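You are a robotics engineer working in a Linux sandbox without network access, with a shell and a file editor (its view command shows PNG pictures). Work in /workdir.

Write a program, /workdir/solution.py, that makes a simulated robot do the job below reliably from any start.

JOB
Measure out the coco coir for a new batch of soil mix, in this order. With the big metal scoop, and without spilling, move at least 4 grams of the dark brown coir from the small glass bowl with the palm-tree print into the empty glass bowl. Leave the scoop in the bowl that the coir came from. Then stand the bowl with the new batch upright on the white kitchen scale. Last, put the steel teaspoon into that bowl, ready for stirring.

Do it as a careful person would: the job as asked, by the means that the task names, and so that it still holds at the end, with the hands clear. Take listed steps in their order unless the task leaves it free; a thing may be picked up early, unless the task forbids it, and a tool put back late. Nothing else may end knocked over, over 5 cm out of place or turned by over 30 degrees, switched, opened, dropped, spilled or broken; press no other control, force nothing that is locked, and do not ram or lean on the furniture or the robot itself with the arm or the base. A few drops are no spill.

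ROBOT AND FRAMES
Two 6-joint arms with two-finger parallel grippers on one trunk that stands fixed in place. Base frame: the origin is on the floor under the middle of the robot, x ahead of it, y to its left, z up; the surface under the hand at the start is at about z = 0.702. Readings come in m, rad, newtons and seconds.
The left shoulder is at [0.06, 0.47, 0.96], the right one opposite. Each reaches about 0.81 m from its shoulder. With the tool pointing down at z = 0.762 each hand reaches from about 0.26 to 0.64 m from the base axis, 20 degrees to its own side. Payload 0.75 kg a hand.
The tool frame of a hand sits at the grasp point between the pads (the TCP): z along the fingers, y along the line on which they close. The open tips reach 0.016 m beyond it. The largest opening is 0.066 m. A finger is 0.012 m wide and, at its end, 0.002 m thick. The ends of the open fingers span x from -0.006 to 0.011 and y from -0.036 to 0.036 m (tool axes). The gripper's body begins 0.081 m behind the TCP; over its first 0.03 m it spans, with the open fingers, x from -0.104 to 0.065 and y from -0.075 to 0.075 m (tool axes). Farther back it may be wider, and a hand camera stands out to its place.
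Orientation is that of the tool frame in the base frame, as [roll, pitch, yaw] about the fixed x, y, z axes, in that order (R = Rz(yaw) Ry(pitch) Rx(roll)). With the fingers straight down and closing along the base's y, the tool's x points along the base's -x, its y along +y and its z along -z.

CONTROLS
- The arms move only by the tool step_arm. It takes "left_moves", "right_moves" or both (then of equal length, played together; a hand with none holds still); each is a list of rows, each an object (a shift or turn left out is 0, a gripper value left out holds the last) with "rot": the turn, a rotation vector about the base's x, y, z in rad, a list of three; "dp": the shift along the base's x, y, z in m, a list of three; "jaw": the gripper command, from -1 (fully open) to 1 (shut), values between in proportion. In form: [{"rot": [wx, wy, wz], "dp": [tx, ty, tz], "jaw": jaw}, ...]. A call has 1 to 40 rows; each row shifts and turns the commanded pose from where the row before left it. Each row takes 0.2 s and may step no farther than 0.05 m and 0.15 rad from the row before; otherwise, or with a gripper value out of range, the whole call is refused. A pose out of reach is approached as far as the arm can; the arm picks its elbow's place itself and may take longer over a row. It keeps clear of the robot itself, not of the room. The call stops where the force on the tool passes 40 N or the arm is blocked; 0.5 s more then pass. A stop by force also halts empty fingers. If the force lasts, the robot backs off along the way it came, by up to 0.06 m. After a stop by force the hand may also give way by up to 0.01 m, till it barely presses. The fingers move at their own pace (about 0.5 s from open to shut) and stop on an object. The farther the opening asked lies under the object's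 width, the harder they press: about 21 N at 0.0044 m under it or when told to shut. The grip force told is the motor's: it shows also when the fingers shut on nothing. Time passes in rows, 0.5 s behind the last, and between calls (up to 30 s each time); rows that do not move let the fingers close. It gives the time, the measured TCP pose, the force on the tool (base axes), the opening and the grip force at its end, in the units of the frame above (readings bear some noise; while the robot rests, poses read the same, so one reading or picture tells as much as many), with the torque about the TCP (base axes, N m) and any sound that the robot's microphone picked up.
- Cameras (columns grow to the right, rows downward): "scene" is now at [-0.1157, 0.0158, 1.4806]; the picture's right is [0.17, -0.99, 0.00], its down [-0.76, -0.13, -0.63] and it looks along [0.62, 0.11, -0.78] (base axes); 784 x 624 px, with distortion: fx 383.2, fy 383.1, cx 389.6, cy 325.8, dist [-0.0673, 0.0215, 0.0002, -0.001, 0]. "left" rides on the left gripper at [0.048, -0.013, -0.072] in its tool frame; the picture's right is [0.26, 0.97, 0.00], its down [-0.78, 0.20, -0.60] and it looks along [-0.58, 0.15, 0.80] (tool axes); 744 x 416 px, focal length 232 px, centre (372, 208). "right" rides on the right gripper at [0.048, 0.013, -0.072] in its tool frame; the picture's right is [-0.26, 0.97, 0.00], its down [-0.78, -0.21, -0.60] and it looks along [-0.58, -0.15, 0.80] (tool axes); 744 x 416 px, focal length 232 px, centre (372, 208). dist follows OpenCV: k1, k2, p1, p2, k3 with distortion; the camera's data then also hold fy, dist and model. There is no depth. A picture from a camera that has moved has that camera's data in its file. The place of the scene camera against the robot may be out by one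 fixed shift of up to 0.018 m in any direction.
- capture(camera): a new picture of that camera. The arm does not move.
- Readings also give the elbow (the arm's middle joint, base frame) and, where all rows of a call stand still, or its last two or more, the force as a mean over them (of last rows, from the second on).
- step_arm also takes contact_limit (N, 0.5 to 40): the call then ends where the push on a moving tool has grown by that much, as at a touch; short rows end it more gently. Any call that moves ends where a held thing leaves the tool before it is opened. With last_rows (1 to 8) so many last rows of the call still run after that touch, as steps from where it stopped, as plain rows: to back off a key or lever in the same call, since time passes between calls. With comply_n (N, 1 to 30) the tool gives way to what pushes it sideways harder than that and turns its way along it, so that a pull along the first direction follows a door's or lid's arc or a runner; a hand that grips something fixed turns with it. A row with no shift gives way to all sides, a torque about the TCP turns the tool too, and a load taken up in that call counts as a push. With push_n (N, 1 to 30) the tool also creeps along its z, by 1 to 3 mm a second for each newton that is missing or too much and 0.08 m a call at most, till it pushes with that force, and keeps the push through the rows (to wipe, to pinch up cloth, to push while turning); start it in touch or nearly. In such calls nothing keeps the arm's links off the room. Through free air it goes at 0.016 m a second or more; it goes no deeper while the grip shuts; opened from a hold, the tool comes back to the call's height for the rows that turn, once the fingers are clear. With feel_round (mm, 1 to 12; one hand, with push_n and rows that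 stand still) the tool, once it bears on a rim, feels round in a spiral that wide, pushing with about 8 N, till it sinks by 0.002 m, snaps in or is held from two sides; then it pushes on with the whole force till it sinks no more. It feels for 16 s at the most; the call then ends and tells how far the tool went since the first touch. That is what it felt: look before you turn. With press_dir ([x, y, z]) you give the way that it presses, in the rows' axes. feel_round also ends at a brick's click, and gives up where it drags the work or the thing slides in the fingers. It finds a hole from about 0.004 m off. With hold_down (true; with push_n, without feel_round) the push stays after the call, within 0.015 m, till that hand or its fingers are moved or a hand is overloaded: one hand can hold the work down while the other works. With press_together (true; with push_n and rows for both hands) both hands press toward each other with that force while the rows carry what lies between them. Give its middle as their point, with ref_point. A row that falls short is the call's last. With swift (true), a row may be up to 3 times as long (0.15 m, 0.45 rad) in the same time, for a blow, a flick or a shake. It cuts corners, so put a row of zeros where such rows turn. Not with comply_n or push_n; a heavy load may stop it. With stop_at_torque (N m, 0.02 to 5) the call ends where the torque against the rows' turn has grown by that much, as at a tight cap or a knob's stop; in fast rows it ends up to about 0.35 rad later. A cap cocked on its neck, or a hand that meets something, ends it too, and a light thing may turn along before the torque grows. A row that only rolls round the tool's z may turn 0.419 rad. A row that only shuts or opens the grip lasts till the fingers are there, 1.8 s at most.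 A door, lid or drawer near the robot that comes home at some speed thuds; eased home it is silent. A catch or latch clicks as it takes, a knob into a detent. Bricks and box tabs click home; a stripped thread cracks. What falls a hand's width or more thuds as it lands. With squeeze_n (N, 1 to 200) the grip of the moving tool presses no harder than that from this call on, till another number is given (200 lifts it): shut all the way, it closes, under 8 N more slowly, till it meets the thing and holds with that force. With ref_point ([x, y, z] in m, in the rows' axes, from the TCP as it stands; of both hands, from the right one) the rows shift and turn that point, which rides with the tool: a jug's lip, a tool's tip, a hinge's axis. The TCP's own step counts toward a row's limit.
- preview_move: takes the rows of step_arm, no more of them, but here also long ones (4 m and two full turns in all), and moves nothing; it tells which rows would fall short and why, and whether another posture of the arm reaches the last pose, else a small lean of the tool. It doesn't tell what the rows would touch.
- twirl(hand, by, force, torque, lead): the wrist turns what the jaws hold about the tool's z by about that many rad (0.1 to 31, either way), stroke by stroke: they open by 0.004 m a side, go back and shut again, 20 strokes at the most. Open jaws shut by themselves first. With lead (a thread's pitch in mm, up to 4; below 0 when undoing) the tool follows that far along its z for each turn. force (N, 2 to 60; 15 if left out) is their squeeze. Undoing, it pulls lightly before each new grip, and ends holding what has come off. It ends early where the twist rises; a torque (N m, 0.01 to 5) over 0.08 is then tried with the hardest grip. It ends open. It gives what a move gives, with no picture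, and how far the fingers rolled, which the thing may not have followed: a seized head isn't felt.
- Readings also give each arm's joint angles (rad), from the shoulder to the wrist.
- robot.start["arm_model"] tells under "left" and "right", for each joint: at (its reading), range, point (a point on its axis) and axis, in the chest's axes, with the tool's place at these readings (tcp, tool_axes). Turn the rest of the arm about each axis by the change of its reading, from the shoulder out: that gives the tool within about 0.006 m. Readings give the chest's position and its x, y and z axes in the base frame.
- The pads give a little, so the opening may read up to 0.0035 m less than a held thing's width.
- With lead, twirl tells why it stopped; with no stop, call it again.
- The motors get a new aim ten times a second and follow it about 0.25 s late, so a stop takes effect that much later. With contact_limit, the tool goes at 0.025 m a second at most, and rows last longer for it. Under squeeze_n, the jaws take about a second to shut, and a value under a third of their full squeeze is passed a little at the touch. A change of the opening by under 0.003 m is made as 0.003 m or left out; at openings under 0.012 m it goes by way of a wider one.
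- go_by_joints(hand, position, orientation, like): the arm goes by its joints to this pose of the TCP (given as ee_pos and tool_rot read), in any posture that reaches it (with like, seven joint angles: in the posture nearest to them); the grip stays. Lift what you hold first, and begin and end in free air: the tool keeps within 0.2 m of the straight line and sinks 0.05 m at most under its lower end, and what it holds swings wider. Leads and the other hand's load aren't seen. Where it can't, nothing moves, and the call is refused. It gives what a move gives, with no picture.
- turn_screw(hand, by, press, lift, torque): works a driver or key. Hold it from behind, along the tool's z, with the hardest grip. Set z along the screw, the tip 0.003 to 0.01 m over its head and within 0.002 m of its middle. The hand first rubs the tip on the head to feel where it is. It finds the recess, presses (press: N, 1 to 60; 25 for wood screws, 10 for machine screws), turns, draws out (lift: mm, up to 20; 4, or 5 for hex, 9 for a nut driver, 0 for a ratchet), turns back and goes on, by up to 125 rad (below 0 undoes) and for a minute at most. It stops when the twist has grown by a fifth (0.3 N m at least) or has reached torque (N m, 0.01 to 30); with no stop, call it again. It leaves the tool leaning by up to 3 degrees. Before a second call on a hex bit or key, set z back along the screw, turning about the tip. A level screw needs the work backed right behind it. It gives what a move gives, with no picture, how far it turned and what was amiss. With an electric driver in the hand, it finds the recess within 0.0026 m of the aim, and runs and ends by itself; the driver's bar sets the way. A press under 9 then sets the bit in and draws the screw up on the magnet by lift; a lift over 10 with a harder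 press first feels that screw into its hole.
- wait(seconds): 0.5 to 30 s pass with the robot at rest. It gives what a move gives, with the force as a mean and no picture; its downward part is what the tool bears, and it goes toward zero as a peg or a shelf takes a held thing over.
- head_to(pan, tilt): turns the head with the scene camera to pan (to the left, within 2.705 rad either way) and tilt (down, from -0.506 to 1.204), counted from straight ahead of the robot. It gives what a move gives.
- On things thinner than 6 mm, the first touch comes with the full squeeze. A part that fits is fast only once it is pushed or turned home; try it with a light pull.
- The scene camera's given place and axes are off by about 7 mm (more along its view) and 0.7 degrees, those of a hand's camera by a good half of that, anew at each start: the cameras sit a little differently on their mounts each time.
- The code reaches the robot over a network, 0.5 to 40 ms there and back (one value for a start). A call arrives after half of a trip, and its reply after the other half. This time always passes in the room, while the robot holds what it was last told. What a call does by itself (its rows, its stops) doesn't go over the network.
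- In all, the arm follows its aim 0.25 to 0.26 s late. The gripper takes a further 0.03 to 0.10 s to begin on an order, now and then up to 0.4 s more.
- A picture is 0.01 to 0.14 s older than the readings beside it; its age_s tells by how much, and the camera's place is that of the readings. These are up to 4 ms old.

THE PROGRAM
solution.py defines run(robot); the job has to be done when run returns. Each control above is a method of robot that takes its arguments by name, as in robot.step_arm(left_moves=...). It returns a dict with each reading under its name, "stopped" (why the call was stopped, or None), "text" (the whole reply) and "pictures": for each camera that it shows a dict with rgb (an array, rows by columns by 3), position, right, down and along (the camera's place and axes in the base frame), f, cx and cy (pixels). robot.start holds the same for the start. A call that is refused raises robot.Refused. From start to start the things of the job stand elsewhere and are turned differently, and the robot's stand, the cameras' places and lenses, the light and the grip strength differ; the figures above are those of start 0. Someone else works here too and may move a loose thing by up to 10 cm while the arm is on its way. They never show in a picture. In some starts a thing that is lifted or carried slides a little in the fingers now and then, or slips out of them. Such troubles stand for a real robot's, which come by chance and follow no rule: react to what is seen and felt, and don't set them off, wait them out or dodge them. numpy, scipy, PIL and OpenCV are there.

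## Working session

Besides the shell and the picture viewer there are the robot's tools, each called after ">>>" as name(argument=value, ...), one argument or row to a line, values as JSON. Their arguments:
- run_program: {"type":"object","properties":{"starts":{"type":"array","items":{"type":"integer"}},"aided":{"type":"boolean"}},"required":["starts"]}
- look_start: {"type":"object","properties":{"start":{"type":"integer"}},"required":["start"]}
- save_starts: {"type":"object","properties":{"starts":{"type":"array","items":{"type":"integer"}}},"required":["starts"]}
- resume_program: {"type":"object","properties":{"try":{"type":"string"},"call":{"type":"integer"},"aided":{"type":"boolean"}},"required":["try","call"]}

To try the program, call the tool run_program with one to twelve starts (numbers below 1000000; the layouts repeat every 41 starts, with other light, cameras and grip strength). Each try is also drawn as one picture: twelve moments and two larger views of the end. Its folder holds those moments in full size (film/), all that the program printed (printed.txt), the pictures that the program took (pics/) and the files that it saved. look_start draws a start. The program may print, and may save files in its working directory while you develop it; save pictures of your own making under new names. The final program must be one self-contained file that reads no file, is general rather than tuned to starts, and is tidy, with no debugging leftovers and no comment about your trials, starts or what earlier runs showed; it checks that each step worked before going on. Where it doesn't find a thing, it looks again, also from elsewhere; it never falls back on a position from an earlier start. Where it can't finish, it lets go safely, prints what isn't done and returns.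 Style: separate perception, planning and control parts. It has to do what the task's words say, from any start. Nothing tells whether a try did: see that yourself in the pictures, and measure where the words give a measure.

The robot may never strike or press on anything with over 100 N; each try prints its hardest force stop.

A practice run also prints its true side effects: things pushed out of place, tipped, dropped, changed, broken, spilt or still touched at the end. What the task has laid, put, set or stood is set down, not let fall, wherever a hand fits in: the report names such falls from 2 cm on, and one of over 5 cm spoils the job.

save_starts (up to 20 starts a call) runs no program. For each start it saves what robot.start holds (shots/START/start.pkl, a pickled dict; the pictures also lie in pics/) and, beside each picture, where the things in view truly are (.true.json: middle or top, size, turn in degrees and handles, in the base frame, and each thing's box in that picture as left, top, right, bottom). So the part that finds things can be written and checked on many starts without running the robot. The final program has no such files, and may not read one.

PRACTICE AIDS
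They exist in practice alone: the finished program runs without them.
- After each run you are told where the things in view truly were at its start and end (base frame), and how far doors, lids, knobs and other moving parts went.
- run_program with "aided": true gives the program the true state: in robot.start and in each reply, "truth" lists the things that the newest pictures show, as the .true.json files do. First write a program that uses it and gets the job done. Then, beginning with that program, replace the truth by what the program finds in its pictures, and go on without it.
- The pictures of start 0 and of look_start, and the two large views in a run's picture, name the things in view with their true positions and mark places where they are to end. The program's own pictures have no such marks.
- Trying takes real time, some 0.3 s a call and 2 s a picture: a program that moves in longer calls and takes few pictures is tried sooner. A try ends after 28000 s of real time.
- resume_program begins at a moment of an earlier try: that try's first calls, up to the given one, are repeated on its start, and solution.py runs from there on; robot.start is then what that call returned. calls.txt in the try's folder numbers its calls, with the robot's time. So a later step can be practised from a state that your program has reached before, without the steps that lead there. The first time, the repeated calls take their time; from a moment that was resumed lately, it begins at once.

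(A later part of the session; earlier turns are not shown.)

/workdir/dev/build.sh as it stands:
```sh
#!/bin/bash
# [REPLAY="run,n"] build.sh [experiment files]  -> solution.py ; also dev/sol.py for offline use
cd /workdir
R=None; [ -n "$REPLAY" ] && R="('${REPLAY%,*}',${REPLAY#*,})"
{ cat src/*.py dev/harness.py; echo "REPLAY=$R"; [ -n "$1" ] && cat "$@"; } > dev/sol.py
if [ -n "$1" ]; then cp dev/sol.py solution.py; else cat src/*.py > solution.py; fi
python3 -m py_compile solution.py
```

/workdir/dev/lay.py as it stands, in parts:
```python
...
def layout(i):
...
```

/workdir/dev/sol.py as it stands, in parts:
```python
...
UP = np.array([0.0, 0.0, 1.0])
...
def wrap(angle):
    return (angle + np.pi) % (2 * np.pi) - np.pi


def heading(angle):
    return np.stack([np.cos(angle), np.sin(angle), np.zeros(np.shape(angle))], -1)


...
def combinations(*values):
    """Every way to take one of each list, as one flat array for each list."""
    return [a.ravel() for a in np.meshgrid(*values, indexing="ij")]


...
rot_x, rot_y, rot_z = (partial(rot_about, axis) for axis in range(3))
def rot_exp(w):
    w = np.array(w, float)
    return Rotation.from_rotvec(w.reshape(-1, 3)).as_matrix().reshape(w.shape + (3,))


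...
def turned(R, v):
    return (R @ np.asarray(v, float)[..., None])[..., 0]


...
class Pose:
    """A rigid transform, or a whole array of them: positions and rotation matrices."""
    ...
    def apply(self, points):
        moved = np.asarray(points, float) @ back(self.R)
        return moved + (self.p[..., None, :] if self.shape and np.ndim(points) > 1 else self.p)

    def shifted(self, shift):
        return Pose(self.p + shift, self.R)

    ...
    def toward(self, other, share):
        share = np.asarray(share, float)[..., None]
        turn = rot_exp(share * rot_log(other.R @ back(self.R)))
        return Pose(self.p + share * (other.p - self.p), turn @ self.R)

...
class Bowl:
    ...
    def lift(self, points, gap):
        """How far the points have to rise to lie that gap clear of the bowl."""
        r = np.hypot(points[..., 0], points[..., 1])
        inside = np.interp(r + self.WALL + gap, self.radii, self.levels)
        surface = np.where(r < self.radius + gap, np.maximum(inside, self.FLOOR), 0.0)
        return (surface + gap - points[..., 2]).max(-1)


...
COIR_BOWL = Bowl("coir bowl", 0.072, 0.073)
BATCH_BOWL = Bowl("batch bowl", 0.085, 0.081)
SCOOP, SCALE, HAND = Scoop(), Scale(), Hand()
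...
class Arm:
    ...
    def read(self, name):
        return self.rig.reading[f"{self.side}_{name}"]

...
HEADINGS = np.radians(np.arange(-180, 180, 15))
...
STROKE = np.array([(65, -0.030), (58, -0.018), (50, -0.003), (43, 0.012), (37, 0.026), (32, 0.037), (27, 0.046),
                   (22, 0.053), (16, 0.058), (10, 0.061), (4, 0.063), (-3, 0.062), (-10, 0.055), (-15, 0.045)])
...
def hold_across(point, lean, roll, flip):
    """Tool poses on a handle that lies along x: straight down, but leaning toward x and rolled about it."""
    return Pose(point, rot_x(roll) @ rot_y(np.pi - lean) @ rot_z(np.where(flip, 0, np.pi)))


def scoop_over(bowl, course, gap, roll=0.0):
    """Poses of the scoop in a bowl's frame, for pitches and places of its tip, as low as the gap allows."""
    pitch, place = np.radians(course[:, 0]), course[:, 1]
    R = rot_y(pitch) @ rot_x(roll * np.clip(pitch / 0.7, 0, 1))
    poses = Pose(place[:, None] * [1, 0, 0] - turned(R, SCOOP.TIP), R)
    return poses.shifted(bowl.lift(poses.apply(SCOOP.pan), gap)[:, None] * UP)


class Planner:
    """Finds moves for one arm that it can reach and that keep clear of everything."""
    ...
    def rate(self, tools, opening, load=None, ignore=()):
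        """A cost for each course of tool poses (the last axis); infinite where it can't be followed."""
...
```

View /workdir/view/m1.png

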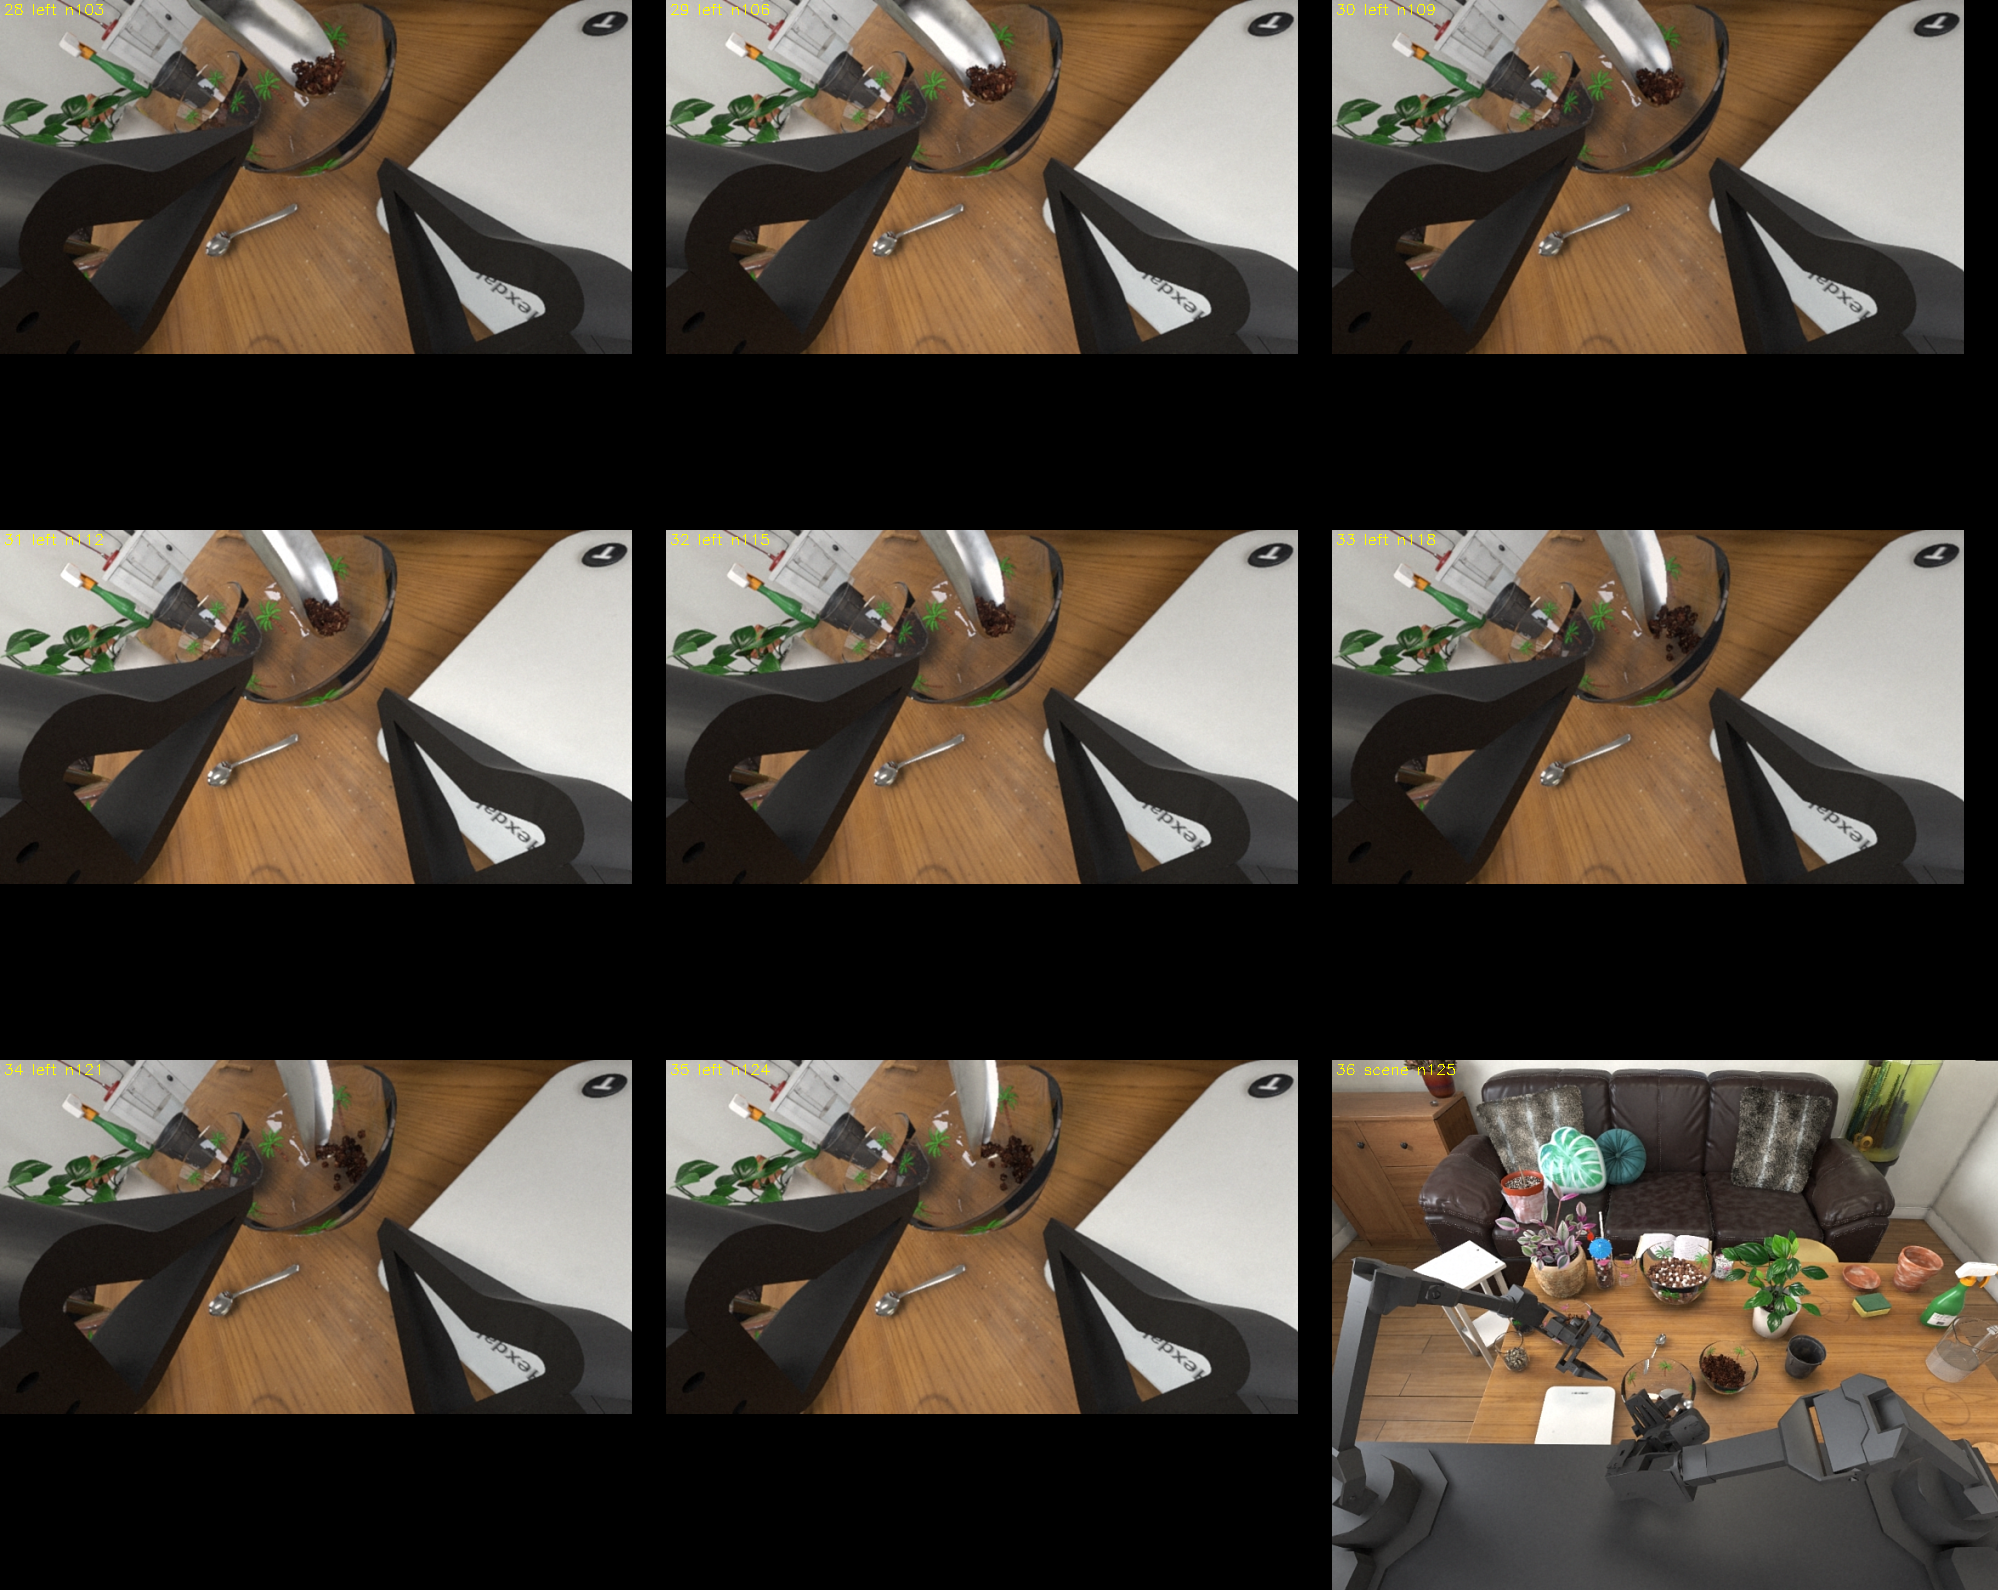

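```bash
cd /workdir; cat > dev/t2.py <<'E'
from lay import *
import time
lean,roll,flip=combinations(np.radians([50,40,30,20,10,0]),np.radians([-20,0,20]),[False,True])
G=hold_across([-0.037,0,0],lean,roll,flip)
def pours(way,twist,share,gap=0.01):
    over=(np.radians(92)+0.3*np.abs(way))[:,None]*share
    R=rot_z(twist[:,None]*share)@rot_exp(over[...,None]*heading(way+np.pi/2)[:,None])
    poses=Pose(-turned(R,[0.105,0,-0.005]),R)
    return poses.shifted(BATCH_BOWL.lift(poses.apply(SCOOP.pan),gap)[...,None]*UP)
way,twist=combinations(np.radians([-60,-40,-20,0,20,40,60]),np.radians([-45,0,45]))
PO=pours(way,twist,np.array([0,0.25,0.5,0.75,1.0]))
for w_,p in zip(way[::3],PO.apply([0.105,0,-0.005])[::3]): print(np.degrees(w_),p[:,2])
rig,w,T=layout(8); H=Pose(R=rot_z(HEADINGS)); c0=w.poses[COIR_BOWL].p.copy(); base=dict(w.poses)
for x,y in [(0.41,-0.22),(0.41,-0.17),(0.46,-0.22),(0.46,-0.17),(0.46,-0.12),(0.51,-0.12),(0.46,-0.07),(0.486,-0.038),(0.51,-0.02)]:
    w.poses={k:v.shifted([x-c0[0],y-c0[1],0]) for k,v in base.items()}; pl=Planner(rig.arms['right'],w); t0=time.time()
    st=scoop_over(COIR_BOWL,STROKE[[0,2,4,6,8,10,13]],0.002)
    cs=pl.rate((w.poses[COIR_BOWL]@H)[:,None]@st@G[:,None,None],0.018,ignore=[SCOOP])
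    cp=pl.rate((w.poses[BATCH_BOWL]@H)[:,None,None]@PO@G[:,None,None,None],0.018,ignore=[SCOOP])+0.3*np.abs(way)+0.1*np.abs(twist)
    turn=np.abs(wrap(HEADINGS[:,None]-HEADINGS))
    tot=cs[:,:,None,None]+cp[:,None]+0.15*turn[None,:,:,None]
    best=tot.reshape(len(lean),-1).min(1)
    print(x,y,'n',np.isfinite(best).sum(),f'{time.time()-t0:.1f}s')
    for k in best.argsort()[:4]:
        i,j,m=np.unravel_index(tot[k].argmin(),tot[k].shape)
        print(f"   lean {np.degrees(lean[k]):3.0f} roll {np.degrees(roll[k]):3.0f} flip {int(flip[k])} stroke {cs[k,i]:.2f}@{np.degrees(HEADINGS[i]):4.0f} pour {cp[k,j,m]:.2f}@{np.degrees(HEADINGS[j]):4.0f} way {np.degrees(way[m]):3.0f} twist {np.degrees(twist[m]):3.0f}")
E
dev/build.sh; cd dev;  export OMP_NUM_THREADS=1 OPENBLAS_NUM_THREADS=1; python3 t2.py
```

```text
-59.99999999999999 [0.109 0.094 0.087 0.091 0.098]
-40.0 [0.109 0.086 0.066 0.061 0.07 ]
-20.0 [0.109 0.079 0.047 0.044 0.04 ]
0.0 [0.109 0.079 0.044 0.045 0.041]
20.0 [0.109 0.079 0.047 0.044 0.04 ]
40.0 [0.109 0.086 0.066 0.061 0.07 ]
59.99999999999999 [0.109 0.094 0.087 0.091 0.098]
0.41 -0.22 n 31 0.5s
   lean  30 roll   0 flip 0 stroke 0.23@  75 pour 0.23@ 105 way   0 twist  45
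   lean  20 roll   0 flip 0 stroke 0.19@  75 pour 0.30@ 105 way   0 twist  45
   lean  10 roll   0 flip 0 stroke 0.20@  75 pour 0.29@ -45 way   0 twist   0
   lean  40 roll   0 flip 0 stroke 0.50@  75 pour 0.23@ 105 way   0 twist  45
0.41 -0.17 n 28 0.3s
   lean  30 roll   0 flip 0 stroke 0.30@  75 pour 0.22@ 120 way   0 twist  45
   lean  20 roll   0 flip 0 stroke 0.20@  75 pour 0.51@ 120 way   0 twist  45
   lean  40 roll   0 flip 0 stroke 0.56@  75 pour 0.24@ 120 way   0 twist  45
   lean  30 roll  20 flip 1 stroke 0.37@  45 pour 0.90@  60 way -40 twist -45
0.46 -0.22 n 34 0.3s
   lean  10 roll   0 flip 0 stroke 0.12@ -30 pour 0.24@ -30 way   0 twist -45
   lean  20 roll   0 flip 0 stroke 0.16@  75 pour 0.21@ 120 way   0 twist  45
   lean  20 roll   0 flip 1 stroke 0.15@ -15 pour 0.35@ -15 way   0 twist -45
   lean  30 roll   0 flip 0 stroke 0.18@  75 pour 0.21@ 120 way   0 twist  45
0.46 -0.17 n 34 0.3s
   lean  10 roll   0 flip 0 stroke 0.17@ -30 pour 0.35@ -15 way   0 twist -45
   lean  30 roll   0 flip 0 stroke 0.19@  75 pour 0.28@ 120 way   0 twist  45
   lean  20 roll   0 flip 1 stroke 0.15@ -15 pour 0.46@ -15 way   0 twist -45
   lean  40 roll  20 flip 1 stroke 0.31@  45 pour 0.34@  90 way  20 twist  45
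0.46 -0.12 n 31 0.2s
   lean  30 roll   0 flip 0 stroke 0.25@  75 pour 0.36@ 105 way  20 twist  45
   lean  10 roll  20 flip 0 stroke 0.50@ -30 pour 0.25@ -15 way   0 twist -45
   lean  40 roll   0 flip 0 stroke 0.50@  75 pour 0.39@  90 way  20 twist  45
   lean  10 roll  20 flip 1 stroke 0.22@ -30 pour 0.68@ -15 way   0 twist -45
0.51 -0.12 n 32 0.2s
   lean  10 roll  20 flip 0 stroke 0.24@ -30 pour 0.43@ -15 way   0 twist -45
   lean  20 roll  20 flip 1 stroke 0.17@ -30 pour 0.54@ -15 way   0 twist -45
   lean  10 roll  20 flip 1 stroke 0.24@ -30 pour 0.61@ -15 way -20 twist -45
   lean  30 roll  20 flip 1 stroke 0.17@ -30 pour 0.46@  75 way  40 twist  45
0.46 -0.07 n 27 0.2s
   lean  10 roll  20 flip 1 stroke 0.17@ -30 pour 0.82@ -15 way -20 twist -45
   lean  40 roll   0 flip 0 stroke 0.59@  75 pour 0.37@ 105 way  20 twist  45
   lean  10 roll  20 flip 0 stroke 0.45@ -30 pour 0.72@ -15 way   0 twist -45
   lean  30 roll  20 flip 1 stroke 0.42@ -15 pour 0.78@  60 way -40 twist -45
0.486 -0.038 n 17 0.1s
   lean  20 roll  20 flip 1 stroke 0.29@ -30 pour 0.83@  15 way -40 twist -45
   lean  30 roll  20 flip 1 stroke 0.34@ -15 pour 0.68@  75 way  60 twist  45
   lean  40 roll  20 flip 1 stroke 0.63@ -15 pour 0.50@  90 way  40 twist  45
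   lean  20 roll  20 flip 0 stroke 0.29@ -30 pour 1.03@  15 way -20 twist -45
0.51 -0.02 n 10 0.1s
   lean  20 roll  20 flip 1 stroke 0.88@ -30 pour 0.70@  15 way -40 twist -45
   lean  30 roll  20 flip 1 stroke 0.89@ -30 pour 0.60@  75 way  60 twist  45
   lean  40 roll  20 flip 1 stroke 1.00@ -15 pour 0.63@  75 way  60 twist  45
   lean  40 roll  20 flip 0 stroke 1.00@ -15 pour 0.93@  60 way -60 twist -45
```

```bash
cd /workdir; python3 - <<'E'
s=open('dev/t2.py').read()
s=s.replace('''    over=(np.radians(92)+0.3*np.abs(way))[:,None]*share
    R=rot_z(twist[:,None]*share)@rot_exp(over[...,None]*heading(way+np.pi/2)[:,None])
''','''    over=(np.radians(92)+0.3*np.abs(way))
    end=rot_z(twist)@rot_exp(over[:,None]*heading(way+np.pi/2))
    R=Pose().toward(Pose(R=end)[:,None],share).R
''').replace("np.radians([-60,-40,-20,0,20,40,60]),np.radians([-45,0,45]))","np.radians([-40,-20,0,20,40]),np.radians(np.arange(-120,121,30)))").replace("way[::3],PO.apply([0.105,0,-0.005])[::3]","way[18:27],PO.apply([0.105,0,-0.005])[18:27]")
open('dev/t2.py','w').write(s)
E
cd dev;  export OMP_NUM_THREADS=1 OPENBLAS_NUM_THREADS=1; python3 t2.py
```

```text
0.0 [0.109 0.089 0.061 0.044 0.041]
0.0 [0.109 0.085 0.053 0.044 0.041]
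0.0 [0.109 0.081 0.047 0.045 0.041]
0.0 [0.109 0.08  0.044 0.045 0.041]
0.0 [0.109 0.079 0.044 0.045 0.041]
0.0 [0.109 0.08  0.044 0.045 0.041]
0.0 [0.109 0.081 0.047 0.045 0.041]
0.0 [0.109 0.085 0.053 0.044 0.041]
0.0 [0.109 0.089 0.061 0.044 0.041]
0.41 -0.22 n 31 1.1s
   lean  30 roll   0 flip 0 stroke 0.23@  75 pour 0.20@ 120 way   0 twist  30
   lean  20 roll   0 flip 0 stroke 0.19@  75 pour 0.34@  90 way   0 twist  60
   lean  30 roll  20 flip 1 stroke 0.25@  45 pour 0.32@  75 way   0 twist -90
   lean   0 roll   0 flip 0 stroke 0.33@ -90 pour 0.31@ -45 way   0 twist -30
0.41 -0.17 n 29 0.9s
   lean  20 roll   0 flip 0 stroke 0.20@  75 pour 0.38@  90 way   0 twist 120
   lean  30 roll   0 flip 0 stroke 0.30@  75 pour 0.26@ 105 way   0 twist  60
   lean  30 roll  20 flip 1 stroke 0.37@  45 pour 0.35@  75 way   0 twist -120
   lean  20 roll   0 flip 1 stroke 0.20@  75 pour 0.64@  75 way   0 twist -120
0.46 -0.22 n 34 0.9s
   lean  10 roll   0 flip 0 stroke 0.12@ -30 pour 0.21@ -30 way   0 twist -30
   lean  20 roll   0 flip 0 stroke 0.16@  75 pour 0.23@ 105 way   0 twist  60
   lean  20 roll   0 flip 1 stroke 0.14@ -30 pour 0.36@ -30 way   0 twist -30
   lean  30 roll   0 flip 0 stroke 0.18@  75 pour 0.24@ 105 way   0 twist  60
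0.46 -0.17 n 34 0.7s
   lean  10 roll   0 flip 0 stroke 0.17@ -30 pour 0.25@ -15 way   0 twist -60
   lean  30 roll   0 flip 0 stroke 0.19@  75 pour 0.29@  90 way   0 twist  90
   lean  20 roll   0 flip 1 stroke 0.15@ -15 pour 0.40@ -15 way   0 twist -60
   lean  20 roll   0 flip 0 stroke 0.30@  75 pour 0.27@  90 way   0 twist  90
0.46 -0.12 n 31 0.5s
   lean  30 roll   0 flip 0 stroke 0.25@  75 pour 0.28@ 105 way   0 twist  90
   lean  20 roll   0 flip 1 stroke 0.20@ -30 pour 0.41@  15 way   0 twist -90
   lean  30 roll   0 flip 1 stroke 0.34@  75 pour 0.36@  90 way   0 twist 120
   lean  20 roll  20 flip 1 stroke 0.18@ -30 pour 0.34@  60 way   0 twist -120
0.51 -0.12 n 32 0.5s
   lean  10 roll  20 flip 0 stroke 0.24@ -30 pour 0.30@ -15 way   0 twist -60
   lean  20 roll  20 flip 1 stroke 0.17@ -30 pour 0.41@   0 way   0 twist -60
   lean  30 roll  20 flip 1 stroke 0.17@ -30 pour 0.38@  60 way   0 twist -120
   lean  30 roll  20 flip 0 stroke 0.17@ -30 pour 0.39@  75 way  20 twist  90
0.46 -0.07 n 27 0.4s
   lean  20 roll  20 flip 1 stroke 0.16@ -30 pour 0.38@  60 way   0 twist -120
   lean  10 roll  20 flip 1 stroke 0.17@ -30 pour 0.56@  15 way   0 twist -90
   lean  10 roll  20 flip 0 stroke 0.45@ -30 pour 0.29@  15 way   0 twist -90
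   lean  40 roll   0 flip 0 stroke 0.59@  75 pour 0.35@  90 way   0 twist 120
0.486 -0.038 n 18 0.3s
   lean  20 roll  20 flip 1 stroke 0.29@ -30 pour 0.39@  45 way   0 twist -120
   lean  10 roll  20 flip 0 stroke 0.46@ -30 pour 0.42@  15 way   0 twist -90
   lean  30 roll  20 flip 1 stroke 0.34@ -15 pour 0.45@  75 way  20 twist 120
   lean  20 roll  20 flip 0 stroke 0.29@ -30 pour 0.49@  75 way  20 twist 120
0.51 -0.02 n 10 0.2s
   lean  20 roll  20 flip 1 stroke 0.88@ -30 pour 0.52@  15 way   0 twist -90
   lean  30 roll  20 flip 1 stroke 0.89@ -30 pour 0.48@  60 way -20 twist -120
   lean  30 roll  20 flip 0 stroke 0.89@ -30 pour 0.51@  75 way  20 twist 120
   lean  40 roll  20 flip 1 stroke 1.00@ -15 pour 0.49@  75 way -40 twist -90
```

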